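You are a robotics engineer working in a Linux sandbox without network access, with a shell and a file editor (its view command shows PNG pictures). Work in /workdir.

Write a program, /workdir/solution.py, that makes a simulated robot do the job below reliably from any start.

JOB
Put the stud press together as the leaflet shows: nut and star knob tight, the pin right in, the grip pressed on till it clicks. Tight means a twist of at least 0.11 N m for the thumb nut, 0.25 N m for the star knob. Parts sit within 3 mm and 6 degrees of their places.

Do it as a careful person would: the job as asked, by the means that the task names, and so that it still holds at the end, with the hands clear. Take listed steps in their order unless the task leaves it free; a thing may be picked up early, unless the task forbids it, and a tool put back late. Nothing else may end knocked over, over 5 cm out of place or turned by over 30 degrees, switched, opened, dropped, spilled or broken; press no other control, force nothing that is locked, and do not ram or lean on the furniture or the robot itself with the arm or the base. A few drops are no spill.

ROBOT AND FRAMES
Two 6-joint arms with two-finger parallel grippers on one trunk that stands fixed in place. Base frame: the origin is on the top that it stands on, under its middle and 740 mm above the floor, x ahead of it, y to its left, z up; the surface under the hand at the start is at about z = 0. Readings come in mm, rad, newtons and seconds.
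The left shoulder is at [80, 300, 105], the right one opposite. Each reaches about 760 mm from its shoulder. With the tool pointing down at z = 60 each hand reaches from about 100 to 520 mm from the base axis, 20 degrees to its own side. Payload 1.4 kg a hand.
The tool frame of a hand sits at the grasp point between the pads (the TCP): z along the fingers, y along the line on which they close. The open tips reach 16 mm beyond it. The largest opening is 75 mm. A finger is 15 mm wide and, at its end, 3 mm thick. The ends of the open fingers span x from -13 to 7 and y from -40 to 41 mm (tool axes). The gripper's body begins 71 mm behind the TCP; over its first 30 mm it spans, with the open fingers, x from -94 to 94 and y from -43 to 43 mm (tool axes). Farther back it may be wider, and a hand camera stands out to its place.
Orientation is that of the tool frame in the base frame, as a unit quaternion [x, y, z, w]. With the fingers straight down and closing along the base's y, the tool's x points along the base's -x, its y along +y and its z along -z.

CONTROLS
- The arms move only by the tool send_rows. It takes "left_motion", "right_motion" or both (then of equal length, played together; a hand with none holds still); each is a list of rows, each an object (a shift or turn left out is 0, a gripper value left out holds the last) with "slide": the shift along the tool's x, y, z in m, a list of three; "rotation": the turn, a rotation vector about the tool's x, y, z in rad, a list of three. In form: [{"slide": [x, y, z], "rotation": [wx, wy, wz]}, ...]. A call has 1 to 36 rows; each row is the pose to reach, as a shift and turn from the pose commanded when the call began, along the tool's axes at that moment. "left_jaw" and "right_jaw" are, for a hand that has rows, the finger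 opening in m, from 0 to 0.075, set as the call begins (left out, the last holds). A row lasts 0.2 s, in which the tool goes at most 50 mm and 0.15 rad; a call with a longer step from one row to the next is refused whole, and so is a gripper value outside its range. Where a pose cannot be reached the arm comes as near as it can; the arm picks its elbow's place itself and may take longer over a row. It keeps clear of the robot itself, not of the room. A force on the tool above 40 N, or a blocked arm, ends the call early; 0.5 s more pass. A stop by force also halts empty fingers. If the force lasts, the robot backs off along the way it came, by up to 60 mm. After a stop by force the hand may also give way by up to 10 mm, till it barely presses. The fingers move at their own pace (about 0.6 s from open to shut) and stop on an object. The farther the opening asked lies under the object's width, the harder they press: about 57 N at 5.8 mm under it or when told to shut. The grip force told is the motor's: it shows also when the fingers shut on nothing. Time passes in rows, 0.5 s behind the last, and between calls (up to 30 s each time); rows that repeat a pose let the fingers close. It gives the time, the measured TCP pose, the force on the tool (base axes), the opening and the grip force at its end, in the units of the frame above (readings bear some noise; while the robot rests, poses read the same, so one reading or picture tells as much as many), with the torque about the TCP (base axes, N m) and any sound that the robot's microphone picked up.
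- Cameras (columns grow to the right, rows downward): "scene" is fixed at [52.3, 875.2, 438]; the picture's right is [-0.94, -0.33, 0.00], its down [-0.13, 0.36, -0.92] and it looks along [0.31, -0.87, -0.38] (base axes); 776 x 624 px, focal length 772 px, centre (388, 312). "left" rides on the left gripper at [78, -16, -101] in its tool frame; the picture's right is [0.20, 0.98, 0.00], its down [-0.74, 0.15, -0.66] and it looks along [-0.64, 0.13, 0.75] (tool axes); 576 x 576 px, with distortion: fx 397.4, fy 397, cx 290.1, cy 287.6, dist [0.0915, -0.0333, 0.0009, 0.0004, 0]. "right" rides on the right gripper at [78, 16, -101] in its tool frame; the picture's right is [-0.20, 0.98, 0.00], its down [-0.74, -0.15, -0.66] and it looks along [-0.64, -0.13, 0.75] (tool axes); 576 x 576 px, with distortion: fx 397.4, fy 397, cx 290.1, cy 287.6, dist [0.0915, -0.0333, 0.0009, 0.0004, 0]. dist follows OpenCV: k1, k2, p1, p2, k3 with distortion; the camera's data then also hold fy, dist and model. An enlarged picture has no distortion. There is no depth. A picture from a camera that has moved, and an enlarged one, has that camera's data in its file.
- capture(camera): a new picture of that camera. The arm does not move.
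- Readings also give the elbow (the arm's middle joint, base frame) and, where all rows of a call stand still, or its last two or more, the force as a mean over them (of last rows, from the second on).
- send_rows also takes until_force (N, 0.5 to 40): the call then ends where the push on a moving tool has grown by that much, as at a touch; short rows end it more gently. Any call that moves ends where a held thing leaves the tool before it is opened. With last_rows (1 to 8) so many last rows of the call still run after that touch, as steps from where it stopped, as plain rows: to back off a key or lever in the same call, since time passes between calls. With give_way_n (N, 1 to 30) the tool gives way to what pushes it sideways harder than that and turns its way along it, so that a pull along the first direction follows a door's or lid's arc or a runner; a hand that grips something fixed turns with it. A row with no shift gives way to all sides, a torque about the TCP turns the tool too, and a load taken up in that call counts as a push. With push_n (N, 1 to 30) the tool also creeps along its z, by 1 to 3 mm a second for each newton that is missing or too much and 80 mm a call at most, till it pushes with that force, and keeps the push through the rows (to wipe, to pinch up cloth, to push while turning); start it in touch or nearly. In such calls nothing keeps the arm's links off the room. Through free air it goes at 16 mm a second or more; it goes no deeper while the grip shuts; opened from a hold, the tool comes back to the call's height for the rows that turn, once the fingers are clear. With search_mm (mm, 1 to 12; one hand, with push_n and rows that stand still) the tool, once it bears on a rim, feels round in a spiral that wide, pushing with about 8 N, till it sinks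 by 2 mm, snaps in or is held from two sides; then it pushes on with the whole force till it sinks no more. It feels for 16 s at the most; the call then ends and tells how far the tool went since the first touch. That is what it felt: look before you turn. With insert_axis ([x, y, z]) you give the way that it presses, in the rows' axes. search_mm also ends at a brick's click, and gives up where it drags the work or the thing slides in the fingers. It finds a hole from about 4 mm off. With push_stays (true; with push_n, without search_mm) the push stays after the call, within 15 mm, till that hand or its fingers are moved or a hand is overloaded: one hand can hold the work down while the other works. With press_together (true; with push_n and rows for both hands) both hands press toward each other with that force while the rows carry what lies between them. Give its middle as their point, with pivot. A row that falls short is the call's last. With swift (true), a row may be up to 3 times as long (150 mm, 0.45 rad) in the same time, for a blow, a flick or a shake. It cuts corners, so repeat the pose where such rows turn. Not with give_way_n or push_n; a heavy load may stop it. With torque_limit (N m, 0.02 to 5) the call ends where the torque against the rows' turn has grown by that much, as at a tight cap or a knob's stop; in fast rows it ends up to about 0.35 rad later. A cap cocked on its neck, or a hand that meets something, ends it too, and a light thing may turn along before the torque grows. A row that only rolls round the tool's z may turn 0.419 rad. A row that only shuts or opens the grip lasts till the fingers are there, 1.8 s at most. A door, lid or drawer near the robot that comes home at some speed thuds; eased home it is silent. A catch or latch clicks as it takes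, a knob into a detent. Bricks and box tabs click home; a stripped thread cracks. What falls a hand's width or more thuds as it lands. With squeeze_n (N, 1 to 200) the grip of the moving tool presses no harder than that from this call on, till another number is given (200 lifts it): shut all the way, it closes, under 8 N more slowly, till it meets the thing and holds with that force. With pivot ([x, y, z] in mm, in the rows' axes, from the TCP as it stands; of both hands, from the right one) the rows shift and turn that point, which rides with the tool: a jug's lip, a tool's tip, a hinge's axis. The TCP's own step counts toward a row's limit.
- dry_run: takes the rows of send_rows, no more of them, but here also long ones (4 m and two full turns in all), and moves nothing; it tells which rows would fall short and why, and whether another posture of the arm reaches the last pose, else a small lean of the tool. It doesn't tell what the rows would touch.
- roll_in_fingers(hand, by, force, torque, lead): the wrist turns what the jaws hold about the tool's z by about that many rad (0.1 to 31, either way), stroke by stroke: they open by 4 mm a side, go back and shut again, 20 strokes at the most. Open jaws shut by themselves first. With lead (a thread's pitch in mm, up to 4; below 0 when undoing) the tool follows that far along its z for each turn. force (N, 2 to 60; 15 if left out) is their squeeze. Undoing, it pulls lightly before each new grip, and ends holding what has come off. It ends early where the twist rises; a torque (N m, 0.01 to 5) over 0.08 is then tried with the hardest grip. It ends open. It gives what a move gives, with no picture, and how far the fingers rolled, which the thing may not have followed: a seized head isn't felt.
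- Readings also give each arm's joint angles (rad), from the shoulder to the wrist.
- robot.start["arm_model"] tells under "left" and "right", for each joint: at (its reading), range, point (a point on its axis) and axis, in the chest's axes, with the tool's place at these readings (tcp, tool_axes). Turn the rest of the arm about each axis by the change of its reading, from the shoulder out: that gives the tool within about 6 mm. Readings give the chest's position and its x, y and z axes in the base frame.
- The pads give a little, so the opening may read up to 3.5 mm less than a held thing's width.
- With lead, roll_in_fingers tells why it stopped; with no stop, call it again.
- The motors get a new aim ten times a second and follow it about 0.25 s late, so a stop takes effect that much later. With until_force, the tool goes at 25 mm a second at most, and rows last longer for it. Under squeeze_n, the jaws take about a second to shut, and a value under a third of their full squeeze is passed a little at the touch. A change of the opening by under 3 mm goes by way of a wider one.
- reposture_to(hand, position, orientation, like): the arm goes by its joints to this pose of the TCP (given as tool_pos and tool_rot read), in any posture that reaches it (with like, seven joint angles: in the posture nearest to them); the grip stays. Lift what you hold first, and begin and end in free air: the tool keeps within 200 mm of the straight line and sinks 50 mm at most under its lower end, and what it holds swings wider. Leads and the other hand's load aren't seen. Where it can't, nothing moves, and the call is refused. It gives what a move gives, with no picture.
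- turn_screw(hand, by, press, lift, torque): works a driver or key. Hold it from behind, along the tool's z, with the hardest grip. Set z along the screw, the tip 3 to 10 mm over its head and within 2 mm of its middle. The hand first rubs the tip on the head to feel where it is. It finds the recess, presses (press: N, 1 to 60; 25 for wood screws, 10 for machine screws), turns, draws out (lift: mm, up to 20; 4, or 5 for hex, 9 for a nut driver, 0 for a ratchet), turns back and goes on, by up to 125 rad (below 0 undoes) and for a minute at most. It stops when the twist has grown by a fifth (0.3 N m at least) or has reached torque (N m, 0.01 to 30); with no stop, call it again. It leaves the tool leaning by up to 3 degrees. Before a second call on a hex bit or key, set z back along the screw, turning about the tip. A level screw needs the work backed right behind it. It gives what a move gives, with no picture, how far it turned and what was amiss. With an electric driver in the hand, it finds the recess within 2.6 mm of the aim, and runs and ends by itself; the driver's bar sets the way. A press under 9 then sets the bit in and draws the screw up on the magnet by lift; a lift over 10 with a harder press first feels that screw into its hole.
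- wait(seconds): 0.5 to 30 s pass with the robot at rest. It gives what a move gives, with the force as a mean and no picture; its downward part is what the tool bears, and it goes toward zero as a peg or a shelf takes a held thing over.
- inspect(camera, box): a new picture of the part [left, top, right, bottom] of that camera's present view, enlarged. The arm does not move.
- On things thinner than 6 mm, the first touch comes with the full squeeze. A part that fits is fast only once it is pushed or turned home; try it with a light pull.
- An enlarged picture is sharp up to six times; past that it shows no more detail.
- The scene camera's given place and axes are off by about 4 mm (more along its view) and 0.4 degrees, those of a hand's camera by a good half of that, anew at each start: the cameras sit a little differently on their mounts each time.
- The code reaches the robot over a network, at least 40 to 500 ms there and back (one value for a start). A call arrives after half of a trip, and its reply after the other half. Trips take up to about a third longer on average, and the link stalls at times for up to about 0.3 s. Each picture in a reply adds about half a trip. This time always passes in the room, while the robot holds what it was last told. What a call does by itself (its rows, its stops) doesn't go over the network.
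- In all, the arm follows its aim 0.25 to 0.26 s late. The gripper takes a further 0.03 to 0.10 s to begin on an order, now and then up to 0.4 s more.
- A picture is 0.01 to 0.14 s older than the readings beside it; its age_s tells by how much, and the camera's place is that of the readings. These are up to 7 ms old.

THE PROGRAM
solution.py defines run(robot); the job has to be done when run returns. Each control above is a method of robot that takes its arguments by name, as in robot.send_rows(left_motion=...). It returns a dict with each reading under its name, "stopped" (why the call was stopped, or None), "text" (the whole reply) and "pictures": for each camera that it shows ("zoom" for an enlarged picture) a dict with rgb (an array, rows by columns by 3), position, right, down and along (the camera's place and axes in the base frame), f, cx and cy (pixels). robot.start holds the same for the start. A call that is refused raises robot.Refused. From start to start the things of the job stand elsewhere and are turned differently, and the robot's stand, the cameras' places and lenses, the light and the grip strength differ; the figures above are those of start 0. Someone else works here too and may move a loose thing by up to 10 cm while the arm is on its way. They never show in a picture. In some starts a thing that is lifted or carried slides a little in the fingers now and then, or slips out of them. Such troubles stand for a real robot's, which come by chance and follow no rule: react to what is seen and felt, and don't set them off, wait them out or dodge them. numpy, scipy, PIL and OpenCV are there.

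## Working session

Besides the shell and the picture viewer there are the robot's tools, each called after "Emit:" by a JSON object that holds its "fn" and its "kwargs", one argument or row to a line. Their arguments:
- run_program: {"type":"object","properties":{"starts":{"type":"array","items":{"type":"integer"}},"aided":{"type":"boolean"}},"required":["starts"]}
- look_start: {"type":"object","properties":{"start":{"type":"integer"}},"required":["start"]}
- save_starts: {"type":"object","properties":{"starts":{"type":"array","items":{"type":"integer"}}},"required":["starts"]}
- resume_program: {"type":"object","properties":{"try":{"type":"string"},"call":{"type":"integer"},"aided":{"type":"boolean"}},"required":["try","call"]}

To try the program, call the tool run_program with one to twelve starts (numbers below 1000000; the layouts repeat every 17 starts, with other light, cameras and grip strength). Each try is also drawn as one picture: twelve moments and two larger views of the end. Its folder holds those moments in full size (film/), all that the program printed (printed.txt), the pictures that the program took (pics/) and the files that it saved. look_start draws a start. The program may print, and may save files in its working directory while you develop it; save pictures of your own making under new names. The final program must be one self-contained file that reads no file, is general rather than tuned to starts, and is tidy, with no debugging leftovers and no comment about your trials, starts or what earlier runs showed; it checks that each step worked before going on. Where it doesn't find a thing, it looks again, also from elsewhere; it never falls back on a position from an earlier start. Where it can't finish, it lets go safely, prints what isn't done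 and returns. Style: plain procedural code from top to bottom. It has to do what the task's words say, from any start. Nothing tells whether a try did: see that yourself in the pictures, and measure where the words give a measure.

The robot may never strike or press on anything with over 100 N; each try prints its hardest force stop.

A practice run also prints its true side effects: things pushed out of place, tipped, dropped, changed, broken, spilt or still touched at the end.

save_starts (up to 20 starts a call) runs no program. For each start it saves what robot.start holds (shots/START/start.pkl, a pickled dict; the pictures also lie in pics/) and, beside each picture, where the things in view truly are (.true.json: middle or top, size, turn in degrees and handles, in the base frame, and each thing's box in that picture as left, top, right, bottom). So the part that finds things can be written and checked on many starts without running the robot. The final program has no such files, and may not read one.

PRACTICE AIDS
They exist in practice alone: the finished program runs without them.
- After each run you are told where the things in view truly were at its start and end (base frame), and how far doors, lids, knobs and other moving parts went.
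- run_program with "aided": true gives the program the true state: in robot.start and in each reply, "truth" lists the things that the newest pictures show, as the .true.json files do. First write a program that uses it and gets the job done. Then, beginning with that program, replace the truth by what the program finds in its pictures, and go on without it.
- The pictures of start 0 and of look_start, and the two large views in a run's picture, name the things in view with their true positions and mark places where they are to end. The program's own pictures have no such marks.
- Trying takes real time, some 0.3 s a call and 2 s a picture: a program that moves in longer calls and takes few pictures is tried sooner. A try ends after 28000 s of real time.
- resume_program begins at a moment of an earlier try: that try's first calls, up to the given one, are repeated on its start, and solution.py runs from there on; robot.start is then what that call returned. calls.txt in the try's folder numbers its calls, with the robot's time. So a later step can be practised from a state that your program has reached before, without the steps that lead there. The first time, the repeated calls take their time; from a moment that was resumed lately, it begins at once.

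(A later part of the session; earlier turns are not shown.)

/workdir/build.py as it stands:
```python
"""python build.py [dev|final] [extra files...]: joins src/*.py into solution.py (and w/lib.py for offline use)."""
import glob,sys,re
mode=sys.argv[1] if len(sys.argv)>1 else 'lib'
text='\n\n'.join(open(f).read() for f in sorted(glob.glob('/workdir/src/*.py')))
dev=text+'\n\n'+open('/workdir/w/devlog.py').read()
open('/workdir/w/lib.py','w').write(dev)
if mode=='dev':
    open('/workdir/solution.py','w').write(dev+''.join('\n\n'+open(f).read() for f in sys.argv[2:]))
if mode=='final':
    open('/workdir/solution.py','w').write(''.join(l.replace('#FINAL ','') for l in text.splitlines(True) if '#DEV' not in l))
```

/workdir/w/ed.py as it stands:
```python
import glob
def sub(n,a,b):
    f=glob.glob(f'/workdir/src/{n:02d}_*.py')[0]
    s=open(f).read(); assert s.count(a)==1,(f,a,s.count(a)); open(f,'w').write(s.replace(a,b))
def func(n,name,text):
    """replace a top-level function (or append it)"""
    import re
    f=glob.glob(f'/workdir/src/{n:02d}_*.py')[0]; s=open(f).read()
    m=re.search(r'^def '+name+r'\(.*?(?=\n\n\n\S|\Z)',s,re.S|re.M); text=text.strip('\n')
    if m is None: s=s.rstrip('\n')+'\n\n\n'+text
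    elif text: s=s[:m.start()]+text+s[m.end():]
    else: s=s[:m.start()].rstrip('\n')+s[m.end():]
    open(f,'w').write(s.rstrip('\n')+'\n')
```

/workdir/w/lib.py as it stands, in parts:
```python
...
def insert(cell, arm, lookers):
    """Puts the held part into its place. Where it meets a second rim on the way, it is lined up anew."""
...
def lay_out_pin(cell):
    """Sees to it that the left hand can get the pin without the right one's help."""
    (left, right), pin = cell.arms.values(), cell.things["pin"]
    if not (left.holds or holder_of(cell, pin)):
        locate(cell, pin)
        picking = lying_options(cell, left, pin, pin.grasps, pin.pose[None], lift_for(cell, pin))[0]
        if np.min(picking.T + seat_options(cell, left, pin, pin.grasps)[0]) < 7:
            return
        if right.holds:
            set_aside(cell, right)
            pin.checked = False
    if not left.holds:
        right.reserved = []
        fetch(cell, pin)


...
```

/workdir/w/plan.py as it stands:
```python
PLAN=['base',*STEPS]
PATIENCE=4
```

```bash
cd /workdir && grep -v "settle\|anchor\|  pic \| line \| feed \| grasp " runs/030_start99/log.txt | cut -c1-170 | head -70
```

```text
[1201] RESUMED ['/workdir/runs/027_start99/snap_747.pkl', '1899.8', '1152.8'] 1899.80
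[1209] SNAP before lever call 748 t 1904.90 cpu 5.22
[1301] hunt pin (0.73, 277, -124, 7, -0.1) (0.67, 277, -125, 7, -0.1) (0.52, 281, -120, 7, -0.1)
[1315]  close pin 2 match 0.89 0.00 [ -0.35  -2.29  -4.62   3.11 -11.92   3.6 ] [ 257.12 -146.88    3.94]
[1342] ENDS [-11.44  22.  ] right ['go_and_see', 'look_round', 'look_closely', 'locate']
[1353]  close pin 2 match 0.93 0.00 [-0.57  0.34  0.55  0.   -0.    0.08] [ 256.55 -146.54    4.49]
[1359]  plan pin 10.84 pick_up left 24
[1374]   hover pin left match 0.87 128.27 [ 0.48  1.49 -0.   -0.    0.   -0.16]
[1378]   shut 13.70 of 15 53.00 [-0.59  0.63  1.38  0.32 -0.11 -0.15]
[1384]  plan pin 2.48 None left 24
[1403]   reserve [inf, 3.4, 4.1, 4.1, 3.4, 4.8, inf, 4.2, inf]
[1417]  close lever 2 match 0.72 0.00 [  4.92 -10.93  -3.74 -22.37 -20.98   1.2 ] [ 471.58 -408.26    5.26]
[1424]  plan lever 12.01 pick_up right 24
[1432]   hover lever right match 0.69 416.79 [-1.43  0.43 -0.01 -0.    0.   -0.09]
[1437]   shut 16.60 of 16.36 53.00 [-0.07 -0.07 -0.06 -0.14  0.28  0.14]
[1442]  plan lever 9.39 hand_over right 24
[1455] ENDS [22.  -0.4] left ['travel', 'hand_over', 'fetch', 'fit_lever']
[1466]   hover lever left match 0.76 394.72 [-0.02 -0.74  0.18  0.13 -1.17 -0.89]
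[1472]   shut 7.60 of 8.00 53.10 [-0.18  0.78  0.2  -0.2   0.22  0.14]
[1478]  plan lever 5.16 hand_over left 24
[1489] ENDS [22.   -2.71] right ['travel', 'hand_over', 'fetch', 'fit_lever']
[1501]   hover lever right match 0.74 316.56 [-1.18  0.7   0.06  0.11 -0.46  0.29]
[1507]   shut 7.60 of 8.00 52.70 [ 0.3   0.47  0.18 -0.02  0.37  0.34]
[1514]  plan lever 0.22 None right 24
[1515] SNAP got lever call 903 t 2257.80 cpu 47.65
[1515] ENDS [-6.97 22.  ] right ['travel', 'park', 'look_round', 'look_closely']
[1532]  close pin 2 match 0.89 0.00 [ 2.52 -3.09  0.48 -0.01 -0.01 -3.58] [192.24 -47.32   3.96]
[1533]  plan pin 4.06 pick_up left 0
[1541]   hover pin left match 0.84 118.75 [ 0.16  0.22  0.   -0.    0.    0.03]
[1548]   shut 13.50 of 15 53.20 [-0.62 -1.78  0.08 -0.24 -0.1   0.03]
[1553]  plan pin 0.95 None left 0
[1554]  plan lever 2.32 None right 0
[1555] SNAP held lever call 923 t 2303.10 cpu 51.83
[1572] SOUND 928 heard: thud
[1572] STOP left stopped in row 18 (left hand): the held thing left the tool; the commanded pose is now the measured one [-0.6 -0.9  2.1] 
[1572] TROUBLE the pin slipped out of the fingers 
[1580] SNAP before lever call 933 t 2329.40 cpu 52.44
[1666] hunt pin (0.68, 328, 62, 5, 0.1) (0.67, 328, 62, 5, 0.1) (0.67, 328, 62, 5, 0.1)
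[1685]  close pin 2 match 0.80 0.00 [ 0.05  1.83  2.42  0.01 -0.02  0.89] [302.36  56.38   4.41]
[1707] ENDS [-0.49 22.  ] right ['travel', 'park', 'look_round', 'look_closely']
[1716]  close pin 2 match 0.82 0.00 [ -0.22  -0.36  -0.56 -14.16  -4.55  -1.83] [302.14  56.01   3.85]
[1722]  plan pin 8.96 pick_up left 24
[1731]   hover pin left match 0.93 143.34 [-0.6   0.45 -0.   -0.    0.   -0.17]
[1735]   shut 13.30 of 15 53.20 [ 0.92 -3.08  3.84 -1.46 -0.91  0.51]
[1742]  plan pin 0.18 None left 24
[1766]   reserve [inf, 3.4, 4.1, 4.1, 3.8, 4.8, inf, 4.2, inf]
[1779]  close lever 2 match 0.69 0.00 [ -1.94  -2.64   8.04 -29.35  -5.29  -2.2 ] [ 382.92 -462.05   19.26]
[1779]  plan lever 10.31 pick_up right 0
[1786]   hover lever right match 0.67 384.13 [ 0.15 -0.61  0.    0.    0.    0.04]
[1791]   shut 7.60 of 8.00 53.80 [ 0.16 -0.09 -0.38  0.23  0.03 -0.08]
[1797]  plan lever 9.13 hand_over right 0
[1816] ENDS [22. -0.] left ['travel', 'hand_over', 'fetch', 'fit_lever']
[1824]   hover lever left match 0.86 323.69 [ 0.45  1.38 -0.    0.81 -0.31 -0.12]
[1829]   shut 7.60 of 8.00 53.00 [-0.48 -0.56  0.91 -0.26 -0.38 -0.08]
[1835]  plan lever 4.90 hand_over left 0
[1847] ENDS [22.  -1.8] right ['travel', 'hand_over', 'fetch', 'fit_lever']
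[1857]   hover lever right match 0.69 327.42 [ 1.6   4.64 -0.76  0.44 -0.01 -0.92]
[1863]   shut 16.60 of 16.36 53.10 [-0.07 -0.54 -1.32  0.03  0.34 -0.15]
[1870]  plan lever -0.35 None right 0
[1871] SNAP got lever call 1086 t 2662.70 cpu 90.39
[1871] ENDS [-5.22 22.  ] right ['travel', 'park', 'look_round', 'look_closely']
[1888]  close pin 2 match 0.86 0.00 [-1.29  0.15  0.78 -0.02  0.   -3.04] [404.76 130.6    4.26]
[1890]  plan pin 3.28 pick_up left 0
[1897]   hover pin left match 0.91 146.73 [-0.27 -0.52 -0.   -0.    0.   -0.27]
[1902]   shut 13.30 of 15 53.30 [ 0.1  -0.09  0.15 -0.24 -0.09  0.01]
[1908]  plan pin 0.43 None left 0
[1908]  plan lever 1.75 None right 0
[1909] SNAP held lever call 1103 t 2704.00 cpu 96.02
[1931] SNAP hover lever call 1112 t 2725.80 cpu 97.55
[2044] SNAP before pin call 1152 t 2794.30 cpu 118.62
```

```bash
cd /workdir && for x in "027_start99 738 740" "030_start99 927 929"; do set -- $x; sed -n "/^# $2 /,/^# $3 /p" runs/$1/replies.txt | grep -v "^chest\|^$\|torque\|allow\|elbow\|right_ft\|right_mean\|right_grip\|right_joint" | cut -c1-160; echo; done; grep -l "slipped out" runs/0[12]*/log.txt | tr '\n' ' '; grep -h "slipped out" runs/0[12]*/log.txt | cut -d' ' -f3-
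```

```text
# 738 send_rows {'left_motion': 16} 
t: 1885.2
left_tool_pos: [287.9, 107.9, 298.3]
left_tool_rot: [-0.217, 0.802, -0.22, 0.511]
left_ft_force: [0.8, 0.0, 0.6]
left_mean force: [0.3, 0.09, -0.24]
left_finger_gap: 13.7
left_grip_force: 52.5
left_joint angles: [1.004, -0.559, 0.0, 1.944, 0.749, 2.349, 1.087]
right_tool_pos: [371.0, -123.8, 228.4]
right_tool_rot: [0.761, -0.186, 0.186, -0.593]
right_finger_gap: 17.7
# 739 send_rows {'left_motion': 13} 
t: 1888.5
left_tool_pos: [258.5, -57.5, 301.0]
left_tool_rot: [-0.278, 0.733, -0.371, 0.497]
left_ft_force: [-0.2, 0.1, -1.5]
left_mean force: [0.1, 1.23, -1.05]
left_finger_gap: 0.0
left_grip_force: 40.8
left_joint angles: [1.365, -0.197, 0.0, 1.883, 0.353, 2.608, 1.415]
right_tool_pos: [370.9, -123.8, 228.4]
right_tool_rot: [0.761, -0.186, 0.186, -0.593]
right_finger_gap: 17.7
heard: thud
# 740 wait {'seconds': 0.5} 

# 927 send_rows {'right_motion': 3} 
t: 2316.2
left_tool_pos: [225.2, 299.8, 233.1]
left_tool_rot: [0.003, 0.948, 0.0, 0.317]
left_ft_force: [0.2, 0.7, -0.2]
left_mean force: [-0.2, -0.27, -0.38]
left_finger_gap: 13.3
left_grip_force: 53.4
left_joint angles: [-0.002, -0.702, 0.0, 1.901, 1.299, 1.566, -0.007]
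right_tool_pos: [355.7, -128.8, 231.0]
right_tool_rot: [-0.638, 0.654, 0.306, 0.268]
right_finger_gap: 7.6
# 928 send_rows {'left_motion': 23} 
t: 2320.6
left_tool_pos: [285.4, 4.2, 294.1]
left_tool_rot: [-0.142, 0.818, -0.308, 0.465]
left_ft_force: [-0.6, -0.9, 2.1]
left_finger_gap: 0.0
left_grip_force: 40.9
left_joint angles: [1.101, -0.353, 0.0, 1.888, 0.52, 2.199, 1.058]
right_tool_pos: [355.1, -131.6, 226.9]
right_tool_rot: [-0.637, 0.66, 0.303, 0.259]
right_finger_gap: 7.6
heard: thud
stopped in row 18 (left hand): the held thing left the tool; the commanded pose is now the measured one
# 929 wait {'seconds': 0.5} 

runs/016_start22/log.txt runs/017_start24/log.txt runs/020_start54/log.txt runs/020_start55/log.txt runs/020_start57/log.txt runs/020_start59/log.txt runs/022_start66/log.txt runs/025_start70/log.txt runs/027_start99/log.txt runs/028_start99/log.txt the ram slipped out of the fingers
the pin slipped out of the fingers
the nut slipped out of the fingers
the nut slipped out of the fingers
the head slipped out of the fingers
the die slipped out of the fingers
the nut slipped out of the fingers
the head slipped out of the fingers
the spring slipped out of the fingers
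the pin slipped out of the fingers
the pin slipped out of the fingers
the pin slipped out of the fingers 
```

```bash
cd /workdir; python3 - <<'E'
import sys; sys.path.insert(0,'w')
from ed import *
sub(13,'pin.grasps)[0]) < 7:','pin.grasps)[0]) < (12 if right.holds else 7):')
E
echo "PLAN=['base',*STEPS]" > w/plan.py; python3 build.py dev w/plan.py
```

```text
(no output)
```

Emit:
{"fn": "run_program", "kwargs": {
  "starts": [101,103,104,106,107,109,111,112]
}}

```text
start 101: the program ran to its end; ended at 2414 s after 1000 calls; force stops 0; side effects: none; picture: runs/031_start101/film.png
truly, at the start (base frame, mm): lower die middle [416.0, 309.0, 37.0], turned -93.0 degrees; press head middle [96.0, -90.0, 48.0], turned 65.0 degrees; return spring middle [124.0, 37.0, 13.0], turned -125.0 degrees; press ram middle [414.0, 264.0, 58.0], turned -93.0 degrees; press lever middle [376.0, -129.0, 16.0], turned -37.0 degrees; pivot pin middle [436.0, 140.0, 22.0], turned 104.0 degrees; thumb nut middle [250.0, 306.0, 12.0], turned 75.0 degrees; star knob middle [217.0, 16.0, 13.0], turned -157.0 degrees; lever grip middle [428.0, -156.0, 23.0], turned -37.0 degrees; parts block middle [414.0, 264.0, 18.0], turned -93.0 degrees; lever rest middle [404.0, -138.0, 9.0], turned -127.0 degrees; press leaflet middle [591.0, -58.0, 133.0], turned -91.0 degrees; type stick middle [375.0, 575.0, 9.0], turned -90.0 degrees
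truly, at the end (base frame, mm): press head middle [351.0, 48.0, 153.0], turned -90.0 degrees; return spring middle [351.0, 2.0, 158.0], turned -156.0 degrees; press ram middle [351.0, 2.0, 125.0], turned -54.0 degrees; press lever middle [350.0, -37.0, 197.0], turned -90.0 degrees; pivot pin middle [346.0, 38.0, 190.0], turned -90.0 degrees; thumb nut middle [350.0, 47.0, 40.0], turned -91.0 degrees; star knob middle [351.0, 89.0, 158.0], turned -51.0 degrees; lever grip middle [349.0, -119.0, 210.0], turned -1.0 degrees; parts block middle [413.0, 263.0, 18.0], turned -93.0 degrees; lever rest middle [403.0, -138.0, 9.0], turned -127.0 degrees
Trouble: something is in the right hand's way
The press is put together.

start 103: the program ran to its end; ended at 2846 s after 1110 calls; force stops 0; side effects: none; picture: runs/031_start103/film.png
truly, at the start (base frame, mm): lower die middle [317.0, 334.0, 37.0], turned -75.0 degrees; edge guide middle [227.0, 226.0, 10.0], turned -9.0 degrees; press head middle [421.0, -53.0, 48.0], turned -105.0 degrees; return spring middle [205.0, 138.0, 13.0], turned 139.0 degrees; press ram middle [328.0, 290.0, 58.0], turned -75.0 degrees; press lever middle [214.0, -104.0, 16.0], turned 19.0 degrees; pivot pin middle [402.0, 242.0, 22.0], turned -22.0 degrees; thumb nut middle [177.0, 306.0, 12.0], turned -177.0 degrees; star knob middle [260.0, 131.0, 13.0], turned 177.0 degrees; parts block middle [328.0, 290.0, 18.0], turned -75.0 degrees; lever rest middle [237.0, -86.0, 9.0], turned -71.0 degrees; letter s type middle [375.0, 583.0, 24.0], turned -90.0 degrees; press leaflet middle [576.0, -41.0, 133.0], turned -92.0 degrees; type stick middle [375.0, 625.0, 9.0], turned -90.0 degrees
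truly, at the end (base frame, mm): lower die middle [350.0, 52.0, 25.0], turned 62.0 degrees; edge guide middle [351.0, 94.0, 34.0], turned -90.0 degrees; press head middle [350.0, 98.0, 153.0], turned -90.0 degrees; return spring middle [349.0, 53.0, 158.0], turned -144.0 degrees; press ram middle [349.0, 53.0, 125.0], turned -97.0 degrees; press lever middle [350.0, 15.0, 198.0], turned -89.0 degrees; pivot pin middle [346.0, 89.0, 190.0], turned -91.0 degrees; thumb nut middle [350.0, 97.0, 40.0], turned 50.0 degrees; star knob middle [349.0, 138.0, 157.0], turned -122.0 degrees; lever grip middle [349.0, -68.0, 211.0], turned -1.0 degrees; parts block middle [328.0, 290.0, 18.0], turned -76.0 degrees; lever rest middle [236.0, -86.0, 9.0], turned -70.0 degrees; letter s type middle [375.0, 583.0, 24.0], turned -90.0 degrees; type stick middle [375.0, 625.0, 9.0], turned -90.0 degrees
Trouble: the spring does not sit right
Trouble: the spring does not sit right
The press is put together.

start 104: the program ran to its end; ended at 2854 s after 1185 calls; force stops 0; side effects: none; picture: runs/031_start104/film.png
truly, at the start (base frame, mm): lower die middle [372.0, 244.0, 37.0], turned -86.0 degrees; edge guide middle [220.0, -93.0, 10.0], turned -110.0 degrees; press head middle [472.0, 44.0, 48.0], turned 105.0 degrees; return spring middle [298.0, 268.0, 13.0], turned 85.0 degrees; press ram middle [375.0, 199.0, 58.0], turned -86.0 degrees; press lever middle [354.0, -252.0, 16.0], turned 29.0 degrees; pivot pin middle [358.0, 94.0, 29.0], turned 160.0 degrees; thumb nut middle [222.0, 75.0, 12.0], turned -35.0 degrees; star knob middle [293.0, -129.0, 13.0], turned 166.0 degrees; lever grip middle [400.0, -217.0, 23.0], turned 29.0 degrees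; lever rest middle [374.0, -231.0, 9.0], turned -61.0 degrees; parts block middle [375.0, 199.0, 18.0], turned -86.0 degrees; type stick middle [375.0, 525.0, 9.0], turned -90.0 degrees; press leaflet middle [626.0, -24.0, 133.0], turned -90.0 degrees
truly, at the end (base frame, mm): lower die middle [350.0, -48.0, 25.0], turned 112.0 degrees; edge guide middle [350.0, -5.0, 34.0], turned -87.0 degrees; press head middle [350.0, -2.0, 153.0], turned -90.0 degrees; return spring middle [350.0, -47.0, 158.0], turned 69.0 degrees; press ram middle [349.0, -47.0, 125.0], turned -92.0 degrees; press lever middle [350.0, -86.0, 198.0], turned -90.0 degrees; pivot pin middle [345.0, -12.0, 190.0], turned 90.0 degrees; thumb nut middle [350.0, -3.0, 40.0], turned -26.0 degrees; star knob middle [348.0, 40.0, 157.0], turned 168.0 degrees; lever grip middle [350.0, -168.0, 211.0], turned -8.0 degrees; lever rest middle [375.0, -230.0, 9.0], turned -62.0 degrees; parts block middle [374.0, 199.0, 18.0], turned -86.0 degrees; letter s type middle [375.0, 483.0, 24.0], turned -90.0 degrees; type stick middle [375.0, 525.0, 9.0], turned -90.0 degrees
Trouble: the nut is no longer where it was
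Trouble: the spring does not sit right
The press is put together.

start 106: the program ran to its end; ended at 2581 s after 992 calls; force stops 0; side effects: none; picture: runs/031_start106/film.png
truly, at the start (base frame, mm): lower die middle [340.0, 331.0, 37.0], turned -61.0 degrees; edge guide middle [408.0, 103.0, 10.0], turned 109.0 degrees; press head middle [105.0, -29.0, 48.0], turned 69.0 degrees; return spring middle [419.0, -197.0, 13.0], turned -43.0 degrees; press ram middle [361.0, 292.0, 58.0], turned -61.0 degrees; press lever middle [220.0, -130.0, 16.0], turned 2.0 degrees; pivot pin middle [231.0, 51.0, 22.0], turned 173.0 degrees; thumb nut middle [170.0, 229.0, 12.0], turned 118.0 degrees; star knob middle [178.0, 114.0, 13.0], turned -93.0 degrees; lever grip middle [277.0, -118.0, 23.0], turned 2.0 degrees; parts block middle [361.0, 292.0, 18.0], turned -61.0 degrees; lever rest middle [247.0, -119.0, 9.0], turned -88.0 degrees; type stick middle [325.0, 575.0, 9.0], turned -90.0 degrees; press leaflet middle [572.0, -39.0, 133.0], turned -90.0 degrees; letter l type middle [230.0, 575.0, 24.0], turned -90.0 degrees; letter t type middle [325.0, 617.0, 24.0], turned -90.0 degrees
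truly, at the end (base frame, mm): lower die middle [300.0, 2.0, 25.0], turned 116.0 degrees; edge guide middle [300.0, 44.0, 34.0], turned -91.0 degrees; press head middle [300.0, 48.0, 153.0], turned -90.0 degrees; return spring middle [299.0, 3.0, 158.0], turned 109.0 degrees; press ram middle [299.0, 3.0, 125.0], turned -26.0 degrees; press lever middle [300.0, -36.0, 198.0], turned -90.0 degrees; pivot pin middle [295.0, 38.0, 190.0], turned 90.0 degrees; thumb nut middle [300.0, 47.0, 40.0], turned 26.0 degrees; star knob middle [302.0, 90.0, 157.0], turned -14.0 degrees; lever grip middle [299.0, -118.0, 211.0], turned 1.0 degrees; parts block middle [361.0, 291.0, 18.0], turned -61.0 degrees; lever rest middle [245.0, -118.0, 9.0], turned -89.0 degrees; letter s type middle [325.0, 533.0, 24.0], turned -90.0 degrees; letter l type middle [230.0, 575.0, 24.0], turned -90.0 degrees; type stick middle [230.0, 575.0, 9.0], turned -90.0 degrees; figure four type middle [325.0, 575.0, 24.0], turned 90.0 degrees
The press is put together.

start 107: the program ran to its end; ended at 2405 s after 955 calls; force stops 0; side effects: none; picture: runs/031_start107/film.png
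truly, at the start (base frame, mm): lower die middle [348.0, 278.0, 37.0], turned -82.0 degrees; edge guide middle [176.0, 95.0, 10.0], turned 106.0 degrees; press head middle [236.0, -43.0, 48.0], turned -42.0 degrees; return spring middle [440.0, 168.0, 13.0], turned 163.0 degrees; press ram middle [355.0, 233.0, 58.0], turned -82.0 degrees; press lever middle [354.0, -230.0, 16.0], turned 9.0 degrees; pivot pin middle [434.0, 68.0, 22.0], turned -97.0 degrees; thumb nut middle [276.0, 190.0, 12.0], turned -17.0 degrees; star knob middle [268.0, 118.0, 13.0], turned -107.0 degrees; lever grip middle [409.0, -212.0, 23.0], turned 9.0 degrees; parts block middle [355.0, 233.0, 18.0], turned -82.0 degrees; lever rest middle [380.0, -216.0, 9.0], turned -81.0 degrees; figure four type middle [375.0, 525.0, 24.0], turned 90.0 degrees; type stick middle [375.0, 525.0, 9.0], turned -90.0 degrees; type stick middle [280.0, 525.0, 9.0], turned -90.0 degrees; letter t type middle [375.0, 567.0, 24.0], turned -90.0 degrees
truly, at the end (base frame, mm): lower die middle [350.0, -48.0, 25.0], turned 116.0 degrees; edge guide middle [351.0, -6.0, 34.0], turned -91.0 degrees; press head middle [350.0, -2.0, 153.0], turned -90.0 degrees; return spring middle [350.0, -48.0, 158.0], turned -145.0 degrees; press ram middle [350.0, -48.0, 125.0], turned -74.0 degrees; press lever middle [349.0, -87.0, 197.0], turned -91.0 degrees; pivot pin middle [345.0, -12.0, 190.0], turned -90.0 degrees; thumb nut middle [350.0, -3.0, 40.0], turned 4.0 degrees; star knob middle [351.0, 39.0, 158.0], turned -53.0 degrees; lever grip middle [348.0, -169.0, 210.0], turned -1.0 degrees; parts block middle [354.0, 233.0, 18.0], turned -82.0 degrees; lever rest middle [381.0, -216.0, 9.0], turned -81.0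 degrees; letter s type middle [375.0, 483.0, 24.0], turned -90.0 degrees; type stick middle [280.0, 525.0, 9.0], turned -90.0 degrees; figure four type middle [375.0, 525.0, 24.0], turned 90.0 degrees; letter z type middle [280.0, 567.0, 24.0], turned -90.0 degrees
The press is put together.

start 109: the program ran to its end; ended at 2725 s after 1142 calls; force stops 0; side effects: none; picture: runs/031_start109/film.png
truly, at the start (base frame, mm): lower die middle [298.0, 217.0, 37.0], turned -63.0 degrees; edge guide middle [460.0, 62.0, 10.0], turned -72.0 degrees; press head middle [143.0, -199.0, 48.0], turned 86.0 degrees; return spring middle [427.0, -90.0, 13.0], turned -3.0 degrees; press ram middle [318.0, 177.0, 58.0], turned -63.0 degrees; press lever middle [221.0, -293.0, 16.0], turned -9.0 degrees; pivot pin middle [478.0, -39.0, 22.0], turned 102.0 degrees; thumb nut middle [181.0, 152.0, 12.0], turned 34.0 degrees; star knob middle [198.0, -49.0, 13.0], turned -164.0 degrees; lever grip middle [279.0, -292.0, 23.0], turned -9.0 degrees; letter s type middle [375.0, 433.0, 24.0], turned -90.0 degrees; parts block middle [318.0, 177.0, 18.0], turned -63.0 degrees; lever rest middle [249.0, -288.0, 9.0], turned -99.0 degrees; figure four type middle [375.0, 475.0, 24.0], turned 90.0 degrees; type stick middle [375.0, 475.0, 9.0], turned -90.0 degrees; type stick middle [280.0, 475.0, 9.0], turned -90.0 degrees
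truly, at the end (base frame, mm): lower die middle [350.0, -98.0, 25.0], turned 88.0 degrees; edge guide middle [350.0, -56.0, 34.0], turned -91.0 degrees; press head middle [350.0, -52.0, 153.0], turned -90.0 degrees; return spring middle [349.0, -98.0, 158.0], turned -45.0 degrees; press ram middle [349.0, -97.0, 125.0], turned -24.0 degrees; press lever middle [349.0, -135.0, 198.0], turned -90.0 degrees; pivot pin middle [345.0, -61.0, 190.0], turned 90.0 degrees; thumb nut middle [350.0, -53.0, 40.0], turned 64.0 degrees; star knob middle [349.0, -9.0, 157.0], turned 131.0 degrees; lever grip middle [348.0, -218.0, 211.0], turned -1.0 degrees; lever rest middle [248.0, -288.0, 9.0], turned -98.0 degrees; parts block middle [318.0, 177.0, 18.0], turned -63.0 degrees; type stick middle [280.0, 475.0, 9.0], turned -90.0 degrees; letter s type middle [375.0, 433.0, 24.0], turned -90.0 degrees; figure four type middle [375.0, 475.0, 24.0], turned 90.0 degrees; type stick middle [375.0, 475.0, 9.0], turned -90.0 degrees
Trouble: the head slipped out of the fingers
Trouble: the knob is no longer where it was
The press is put together.

start 111: the program ran to its end; ended at 2674 s after 1096 calls; force stops 0; side effects: none; picture: runs/031_start111/film.png
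truly, at the start (base frame, mm): lower die middle [404.0, 212.0, 37.0], turned -102.0 degrees; edge guide middle [205.0, -61.0, 10.0], turned 83.0 degrees; press head middle [466.0, -262.0, 48.0], turned -114.0 degrees; return spring middle [427.0, -90.0, 13.0], turned 139.0 degrees; press ram middle [394.0, 168.0, 58.0], turned -102.0 degrees; press lever middle [200.0, -239.0, 16.0], turned -19.0 degrees; pivot pin middle [246.0, 98.0, 22.0], turned 115.0 degrees; thumb nut middle [245.0, 163.0, 12.0], turned 74.0 degrees; star knob middle [193.0, 13.0, 13.0], turned -165.0 degrees; lever grip middle [258.0, -249.0, 23.0], turned -19.0 degrees; parts block middle [394.0, 168.0, 18.0], turned -102.0 degrees; letter s type middle [375.0, 433.0, 24.0], turned -90.0 degrees; figure four type middle [375.0, 475.0, 24.0], turned 90.0 degrees; type stick middle [375.0, 475.0, 9.0], turned -90.0 degrees; lever rest middle [229.0, -239.0, 9.0], turned -109.0 degrees; letter l type middle [280.0, 475.0, 24.0], turned -90.0 degrees
truly, at the end (base frame, mm): lower die middle [350.0, -98.0, 25.0], turned -134.0 degrees; edge guide middle [349.0, -55.0, 34.0], turned -91.0 degrees; press head middle [350.0, -52.0, 153.0], turned -89.0 degrees; return spring middle [351.0, -98.0, 158.0], turned 129.0 degrees; press ram middle [351.0, -97.0, 125.0], turned -99.0 degrees; press lever middle [351.0, -136.0, 197.0], turned -89.0 degrees; pivot pin middle [347.0, -62.0, 189.0], turned 91.0 degrees; thumb nut middle [350.0, -53.0, 40.0], turned 150.0 degrees; star knob middle [349.0, -11.0, 158.0], turned -126.0 degrees; lever grip middle [350.0, -219.0, 210.0], turned -9.0 degrees; lever rest middle [230.0, -239.0, 9.0], turned -109.0 degrees; letter l type middle [280.0, 475.0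, 24.0], turned -90.0 degrees; type stick middle [280.0, 475.0, 9.0], turned -90.0 degrees; parts block middle [393.0, 167.0, 18.0], turned -102.0 degrees; letter z type middle [280.0, 517.0, 24.0], turned -90.0 degrees; figure four type middle [375.0, 475.0, 24.0], turned 90.0 degrees
Trouble: something is in the left hand's way
Trouble: something is in the left hand's way
Trouble: the spring is no longer where it was
Trouble: the lever's hole is not in line with the fork's
The press is put together.

start 112: the program ran to its end; ended at 2640 s after 1072 calls; force stops 0; side effects: none; picture: runs/031_start112/film.png
truly, at the start (base frame, mm): lower die middle [320.0, 197.0, 37.0], turned -90.0 degrees; edge guide middle [230.0, 235.0, 10.0], turned -60.0 degrees; press head middle [394.0, -39.0, 48.0], turned -96.0 degrees; return spring middle [341.0, -185.0, 13.0], turned 162.0 degrees; press ram middle [320.0, 152.0, 58.0], turned -90.0 degrees; press lever middle [190.0, -269.0, 16.0], turned -2.0 degrees; pivot pin middle [455.0, 203.0, 22.0], turned -83.0 degrees; thumb nut middle [106.0, -16.0, 12.0], turned 100.0 degrees; star knob middle [190.0, -41.0, 13.0], turned -98.0 degrees; lever grip middle [247.0, -261.0, 23.0], turned -2.0 degrees; letter s type middle [325.0, 433.0, 24.0], turned -90.0 degrees; parts block middle [320.0, 152.0, 18.0], turned -90.0 degrees; lever rest middle [217.0, -260.0, 9.0], turned -92.0 degrees; type stick middle [325.0, 475.0, 9.0], turned -90.0 degrees; press leaflet middle [567.0, -132.0, 133.0], turned -86.0 degrees; type stick middle [230.0, 475.0, 9.0], turned -90.0 degrees
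truly, at the end (base frame, mm): lower die middle [300.0, -98.0, 25.0], turned 3.0 degrees; edge guide middle [299.0, -56.0, 34.0], turned -91.0 degrees; press head middle [300.0, -52.0, 153.0], turned -90.0 degrees; return spring middle [300.0, -98.0, 158.0], turned -101.0 degrees; press ram middle [300.0, -98.0, 124.0], turned -124.0 degrees; press lever middle [296.0, -137.0, 197.0], turned -91.0 degrees; pivot pin middle [296.0, -63.0, 190.0], turned 90.0 degrees; thumb nut middle [300.0, -53.0, 40.0], turned -2.0 degrees; star knob middle [301.0, -11.0, 158.0], turned -53.0 degrees; lever grip middle [291.0, -219.0, 210.0], turned -6.0 degrees; lever rest middle [219.0, -260.0, 9.0], turned -92.0 degrees; letter l type middle [230.0, 475.0, 24.0], turned -90.0 degrees; parts block middle [320.0, 152.0, 18.0], turned -90.0 degrees; type stick middle [230.0, 475.0, 9.0], turned -90.0 degrees; letter z type middle [230.0, 517.0, 24.0], turned -90.0 degrees; type stick middle [325.0, 475.0, 9.0], turned -90.0 degrees
Trouble: the nut slipped out of the fingers
The press is put together.
```

```bash
cd /workdir && sed -n '/SNAP before grip/,$p' runs/031_start112/log.txt | grep -v "  pic \| line \| grasp " | cut -c1-150 | tail -90
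```

```text
[2252]     settle [ 0.06 -0.17  0.6 ] [-0.16 -0.14  0.58]
[2254]   shut 20.70 of 21.40 59.90 [ 0.8   0.59 -0.08  0.16 -0.19 -0.32]
[2259]     settle [-0.42 -0.56  2.46] [-0.08 -0.1   0.21]
[2260]  plan grip 0.66 None right 0
[2261] SNAP held grip call 952 t 2340.10 cpu 287.33
[2268]     settle [ 1.   -1.02  1.64] [-0.04 -0.47  0.19]
[2270]     settle [ 0.84 -0.33  0.58] [-0.42 -0.19 -0.15]
[2281] SNAP hover grip call 960 t 2356.60 cpu 288.35
[2286]    lever 0.71 [ 3.16 -1.65  0.66  0.24  0.42 -0.09]
[2286]    anchor right 0.66 107.72 [ 0.05 -0.06 -0.01]
[2286]    anchor left 0.75 240.64 [-0.14 -0.27 -0.37]
[2293]    lever 0.77 [ 0.12  0.02  0.15  0.1   0.25 -0.04]
[2293]    anchor right 0.79 102.49 [ 0.05 -0.04 -0.02]
[2293]    anchor left 0.76 240.40 [-0.08 -0.16 -0.22]
[2300]    feed 0 38.19 [  0.01 -37.99   3.94   0.27  -0.17  -0.02] [ 0.05 -1.04  0.99]
[2303]    feed 0 30.33 [  0.36 -30.14   3.4    0.21  -0.01   0.12] [-0.16 -1.08  0.28]
[2306]    feed 0 22.12 [  0.7  -22.     2.28   0.22  -0.11   0.02] [ 0.17 -0.28  0.03]
[2309]    feed 0 13.61 [  0.59 -13.55   1.26   0.19   0.     0.11] [ 0.06 -0.4  -0.14]
[2311]    feed 0 5.46 [ 0.45 -5.49  0.1   0.04 -0.06  0.12] [ 0.23 -0.98  0.7 ]
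[2314]    feed 0 0.69 [ 1.54 -0.72 -0.37 -0.41 -0.17 -0.79] [-0.69 -2.41 -0.28]
[2315]    feed 0 0.59 [ 1.54 -0.63 -0.37 -0.41 -0.17 -0.79] [-0.82 -1.99 -0.14]
[2317]    feed 0 0.59 [ 1.54 -0.63 -0.37 -0.41 -0.17 -0.79] [-0.39 -1.67  0.04]
[2319]    feed 1.50 -0.12 [ 1.39  0.21  0.52 -0.2  -0.39 -0.56] [-0.36 -2.4   1.39]
[2320] SOUND 976 heard: snap
[2320]    feed 3 -1.50 [ 0.57  1.49 -0.27 -0.19 -0.17 -0.2 ] [-0.7  -4.5   0.75]
[2325] SNAP grip on call 980 t 2390.30 cpu 291.43
[2332]    lever 0.68 [ 0.94  1.47 -3.32 -0.61 -1.19  0.67]
[2333]    anchor right 0.78 297.05 [ 0.4  -0.17 -0.21]
[2333]    anchor right 0.64 349.19 [ 0.65  0.58 -0.35]
[2334]   pressed 0.83 [0.42 1.38 0.6 ] True
[2345]    anchor right 0.65 229.87 [2.75 0.82 0.42]
[2345]    anchor right 0.45 396.48 [ 2.43 -0.61  0.  ]
[2346]   pressed 0.66 [-0.31  1.01  1.81] True
[2361]    anchor right 0.56 389.50 [ 0.64  0.23 -0.54]
[2361]    anchor right 0.68 390.19 [-0.17  0.62 -0.28]
[2362]    anchor right 0.47 172.80 [ 1.63  1.75 -2.47]
[2364]   again head 0.67 [ 0.02 -0.37  0.56 -0.16 -0.05  1.94]
[2378]    anchor right 0.58 556.07 [ 0.41 -0.69  0.54]
[2379]    anchor right 0.55 255.40 [ 0.    0.95 -0.26]
[2379]    anchor right 0.65 520.16 [ 0.72 -0.23 -1.69]
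[2380]   again lever 0.67 [ 0.69  0.25  1.29  3.71  0.08 -0.85]
[2381]   straight 1.94 5.35 [np.float64(-0.061086523819801536), 0.0] left 1.17
[2389]     settle [-1.36  0.94 -0.1 ] [ 0.4  -0.1  -0.46]
[2389]     settle [-0.07  0.43  0.49] [ 0.11 -0.1  -0.24]
[2390]   hover grip left match 0.63 124.80 [-0.55 -0.85 -0.01  0.   -0.   -0.25]
[2391]     settle [ 0.09 -1.05 -0.73] [-0.25 -0.13  0.23]
[2392]     settle [-0.4   0.06 -0.8 ] [-0.05  0.    0.12]
[2394]   shut 20.70 of 21.40 59.50 [-0.19 -1.03 -0.85  0.01  0.02 -0.36]
[2396]     settle [-4.06  1.39  0.04] [ 0.33  0.86 -1.15]
[2398]     settle [-1.8   1.51 -0.16] [ 0.29  0.29 -0.46]
[2399]     settle [-0.58  1.62 -0.02] [0.4  0.12 0.08]
[2399]    led [-0.57  1.09 -1.88]
[2401]     settle [4.78 1.59 0.45] [-0.12 -0.2   2.09]
[2402]     settle [2.01 1.27 0.45] [-0.05  0.02  1.03]
[2404]     settle [0.11 0.7  0.52] [-0.09 -0.08  0.2 ]
[2404]    led [-0.9   3.46 -2.86]
[2416]    lever 0.72 [ 1.5  -0.21 -1.65  0.3  -1.26 -0.42]
[2417]    anchor right 0.71 247.01 [ 0.42  0.25 -0.28]
[2417]    anchor right 0.76 273.91 [ 0.26 -0.17 -0.29]
[2418]   pressed 0.77 [-0.01  2.51  1.77] True
[2427]    anchor right 0.64 319.80 [-0.83  0.27  0.07]
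[2427]    anchor right 0.56 444.59 [-0.69 -0.   -0.34]
[2428]   pressed 0.81 [0.06 0.68 1.2 ] True
[2447]    anchor right 0.64 435.38 [ 0.74  0.14 -1.09]
[2447]    anchor right 0.65 180.90 [ 0.25  0.26 -0.23]
[2448]    anchor right 0.60 97.39 [1.48 0.44 1.26]
[2449]   again head 0.61 [ 0.21  0.42  0.52  0.36 -0.16  0.6 ]
[2463]    anchor right 0.69 441.57 [ 0.27 -0.52 -0.  ]
[2463]    anchor right 0.59 134.18 [ 0.22 -0.3   0.43]
[2464]    anchor right 0.74 267.89 [ 0.41 -0.66  0.23]
[2467]   again lever 0.51 [-0.54 -0.41  1.7   6.35 -2.25  4.57]
[2468]   straight 0.60 13.16 [0.0] right 1.54
[2474]     settle [1.6  2.24 0.62] [ 0.17 -0.53  0.38]
[2476]     settle [0.88 0.77 0.29] [-0.04 -0.27 -0.04]
[2478]   hover grip right match 0.62 129.70 [-6.89  6.13  0.    0.   -0.   -3.15]
[2480]     settle [-1.94 -1.97  0.28] [-0.41  0.46 -0.41]
[2481]     settle [-0.46 -1.47  0.58] [ 0.06  0.31 -0.04]
[2482]     settle [ 0.18 -0.62  0.  ] [ 0.32 -0.1  -0.18]
[2485]   shut 20.20 of 21.40 59.70 [-0.    0.36  0.98 -0.22  0.02  0.06]
[2487]     settle [-3.21  0.04 -1.09] [ 0.26 -0.03 -0.97]
[2489]     settle [-0.97 -0.35 -0.8 ] [ 0.31  0.78 -0.25]
[2492]     settle [-0.55 -0.44 -0.76] [ 0.1   0.58 -0.1 ]
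[2492]    led [0.84 0.43 0.82]
[2503]    lever 0.69 [-4.58  2.97  1.58 -0.43 -0.23  0.5 ]
[2504]    anchor right 0.78 272.12 [ 0.4   0.02 -0.23]
[2504]    anchor right 0.57 122.48 [ 1.25 -1.3  -1.28]
[2505]   pressed 0.68 [1.05 4.25 3.04] True
[2514]    anchor right 0.68 279.30 [0.91 0.27 0.45]
[2515]    anchor right 0.68 340.08 [ 0.5  -0.44 -0.03]
[2515]   pressed 0.76 [0.01 0.78 0.56] True
```

```bash
cd /workdir && grep -B14 -A3 "hand's way\|not in line" runs/031_start101/log.txt runs/031_start111/log.txt -h | grep -v "  pic " | cut -c1-150
```

```text
[1526]   seated spring match 0.79 [-0.94  2.23  0.76] [ 0.59 -2.15 -0.93  0.45 -0.48 50.89]
[1528] SNAP before ram call 605 t 1515.40 cpu 129.75
[1542]  close ram 2 match 0.72 0.00 [ -0.39  -0.01   0.55  -0.     0.12 179.13] [409.24 263.34   4.55]
[1543]  plan ram 1.85 pick_up right 0
[1560]     settle [ 1.71 -0.88  2.86] [ 0.42  0.21 -0.28]
[1560]     settle [-1.19  0.41  2.83] [ 0.19 -0.01  0.26]
[1561]     settle [-0.4   0.21  2.74] [-0.04 -0.21  0.08]
[1562]     settle [-0.37  0.63  2.23] [ 0.11 -0.32  0.19]
[1563]   hover ram right match 0.67 241.85 [ 3.39  1.86 -0.04  0.    0.   -0.5 ]
[1565]     settle [ 1.72  1.25 -6.7 ] [-0.7   0.19 -0.27]
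[1566]     settle [ 1.3   0.79 -1.58] [-0.31  0.07 -0.35]
[1566] TROUBLE something is in the right hand's way 
[1571] SNAP before ram call 625 t 1565.90 cpu 136.04
[1587]  close ram 2 match 0.80 0.00 [   0.25   -0.04   -0.45   -0.03    0.01 -179.45] [409.49 263.31   4.11]
--
[261]  plan die 4.65 pick_up left 0
[268]     settle [ 2.16 -0.94  4.36] [ 0.08 -0.05  0.31]
[269]     settle [ 0.09 -0.51 -0.18] [0.21 0.19 0.19]
[270]   hover die left match 0.81 15.59 [ 0.26 -0.07 -0.   -0.   -0.    0.03]
[271]     settle [-0.57  0.22  0.19] [0.14 0.36 0.19]
[273]   shut 18.50 of 20 52.20 [ 0.1   0.72  0.21  0.06 -0.09  0.09]
[277]     settle [ 0.22 -0.44  4.67] [-0.18 -0.13  0.02]
[278]     settle [ 0.59 -0.78  0.65] [-0.28 -0.2  -0.05]
[279]   grasp die 1 match 0.00 [ 0.  0.  0.  0. -0.  0.] gap 18.50
[280]  plan die 0.63 None left 0
[281] SNAP held die call 110 t 270.60 cpu 40.11
[297]     settle [-1.6  -4.51  3.15] [ 0.3   0.24 -0.4 ]
[297] TROUBLE something is in the left hand's way 
[300] SNAP before die call 117 t 290.00 cpu 42.09
[301]  plan die 1.32 None left 0
[302] SNAP held die call 118 t 291.90 cpu 42.78
[305]     settle [ 0.41 -3.39  4.49] [ 0.04 -0.09 -0.11]
[306]     settle [-0.55 -1.13 -2.01] [ 0.4   0.29 -0.06]
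[306] TROUBLE something is in the left hand's way 
[327]     settle [ 0.47 -0.75  3.05] [0.09 0.04 0.29]
[328]     settle [ 1.18 -0.62  2.32] [ 0.15 -0.18  0.28]
[328]     settle [ 0.36 -1.37  1.67] [-0.04  0.27 -0.29]
--
[2203]    anchor left 0.79 441.15 [0.62 0.58 2.57]
[2203]   grasp lever 2 match 0.80 [ 0.13 -0.02  0.23 -0.    0.02 -0.05] gap 7.60
[2203]    line [ 0.14 -0.15  1.26  0.29  0.35 -0.09]
[2212]    anchor right 0.84 197.33 [0.19 0.06 1.37]
[2212]    anchor left 0.80 439.64 [0.66 0.53 2.57]
[2213]   grasp lever 2 match 0.82 [ 0.74 -0.25 -0.71  0.06  0.   -0.01] gap 7.60
[2213]    line [ 0.14  1.48  1.2   0.23 -0.44  0.09]
[2220]    anchor right 0.80 199.35 [ 0.95 -0.15  1.31]
[2221]    anchor left 0.80 419.23 [0.37 0.66 2.83]
[2222]   grasp lever 2 match 0.78 [-0.65  0.62  0.76 -0.05  0.07  0.05] gap 7.60
[2223]    line [ 0.2  -1.98 -1.69 -0.42 -0.07 -0.14]
[2223] TROUBLE the lever's hole is not in line with the fork's 
[2229] SNAP before lever call 925 t 2265.90 cpu 246.62
[2229]  plan lever 1.36 None right 0
[2230] SNAP got lever call 926 t 2267.50 cpu 246.79
```

```bash
cd /workdir && grep -A1 "again lever" runs/031_start112/log.txt | cut -c1-100; n=$(grep -A1 "again lever" runs/031_start112/log.txt | tail -1 | awk '{print $3}'); m=$(grep -A1 "again lever" runs/027_start85/log.txt | sed -n 8p | awk '{print $3}'); echo $n $m; w/J 3 576 031_start112:$n 027_start85:122; grep -n "with its" src/*.py | cut -c1-220; sed -n 134,150p src/07_fitting.py
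```

```text
[2216]   again lever 0.70 [ 0.44  1.52  0.71  3.82 -0.35  1.3 ]
[2216]       pic 104
--
[2380]   again lever 0.67 [ 0.69  0.25  1.29  3.71  0.08 -0.85]
[2380]       pic 114
--
[2467]   again lever 0.51 [-0.54 -0.41  1.7   6.35 -2.25  4.57]
[2467]       pic 119
119 122
src/06_parts.py:9:    """A finger with its pad in the plane y = 0, the gripper's body, and the camera on its stalk in its own frame."""
src/06_parts.py:54:        "base with its die": new_shape([*base, lathe([(10, 24.2), (10, 35.1), (8.8, 36.2)], (BORE_X, 0))],
src/06_parts.py:77:        "grip with its bore stressed": new_shape([sleeve], 6 * [bore]),
src/10_looking.py:143:    A round one may lie either way round, but not with its head in the block.
src/10_looking.py:179:        match, place = max(finds, key=lambda find: edge_match(cell.shapes["grip with its bore stressed"], find[1], sights)[0])
src/13_assembling.py:15:        shape = cell.shapes["base with its die"]

def refit(thing, sights, spread):
    """Fits a thing near its pose; from farther starts too, if it matches worse than it used to. Gives match and pose."""
    best, starts = (0.0, thing.pose), [thing.pose, *slid(thing, thing.pose)]
    for attempt in range(-len(starts), 20):
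        start = starts[attempt] if attempt < 0 else nudged(
            thing.pose, spread @ RANDOM.normal(size=spread.shape[1]) * (attempt + 1) ** 0.5 * 0.6)
        reaches = (4.0, 2.0, 1.0, 0.6) if -len(starts) < attempt < 0 or attempt % 2 else (1.5, 1.0, 0.6)
        place = fit_shape(thing.shape, start, sights, spread, reaches, thing.pose)
        match = edge_match(thing.shape, place, sights)[0]
        if match > best[0] + 0.01 + 0.003 * norm((place - best[1])[:3, 3]):
            best = (match, place)
        if attempt >= -1 and best[0] > (0.87 if attempt < 7 else 0.72) * thing.match:
            break
    return best
```

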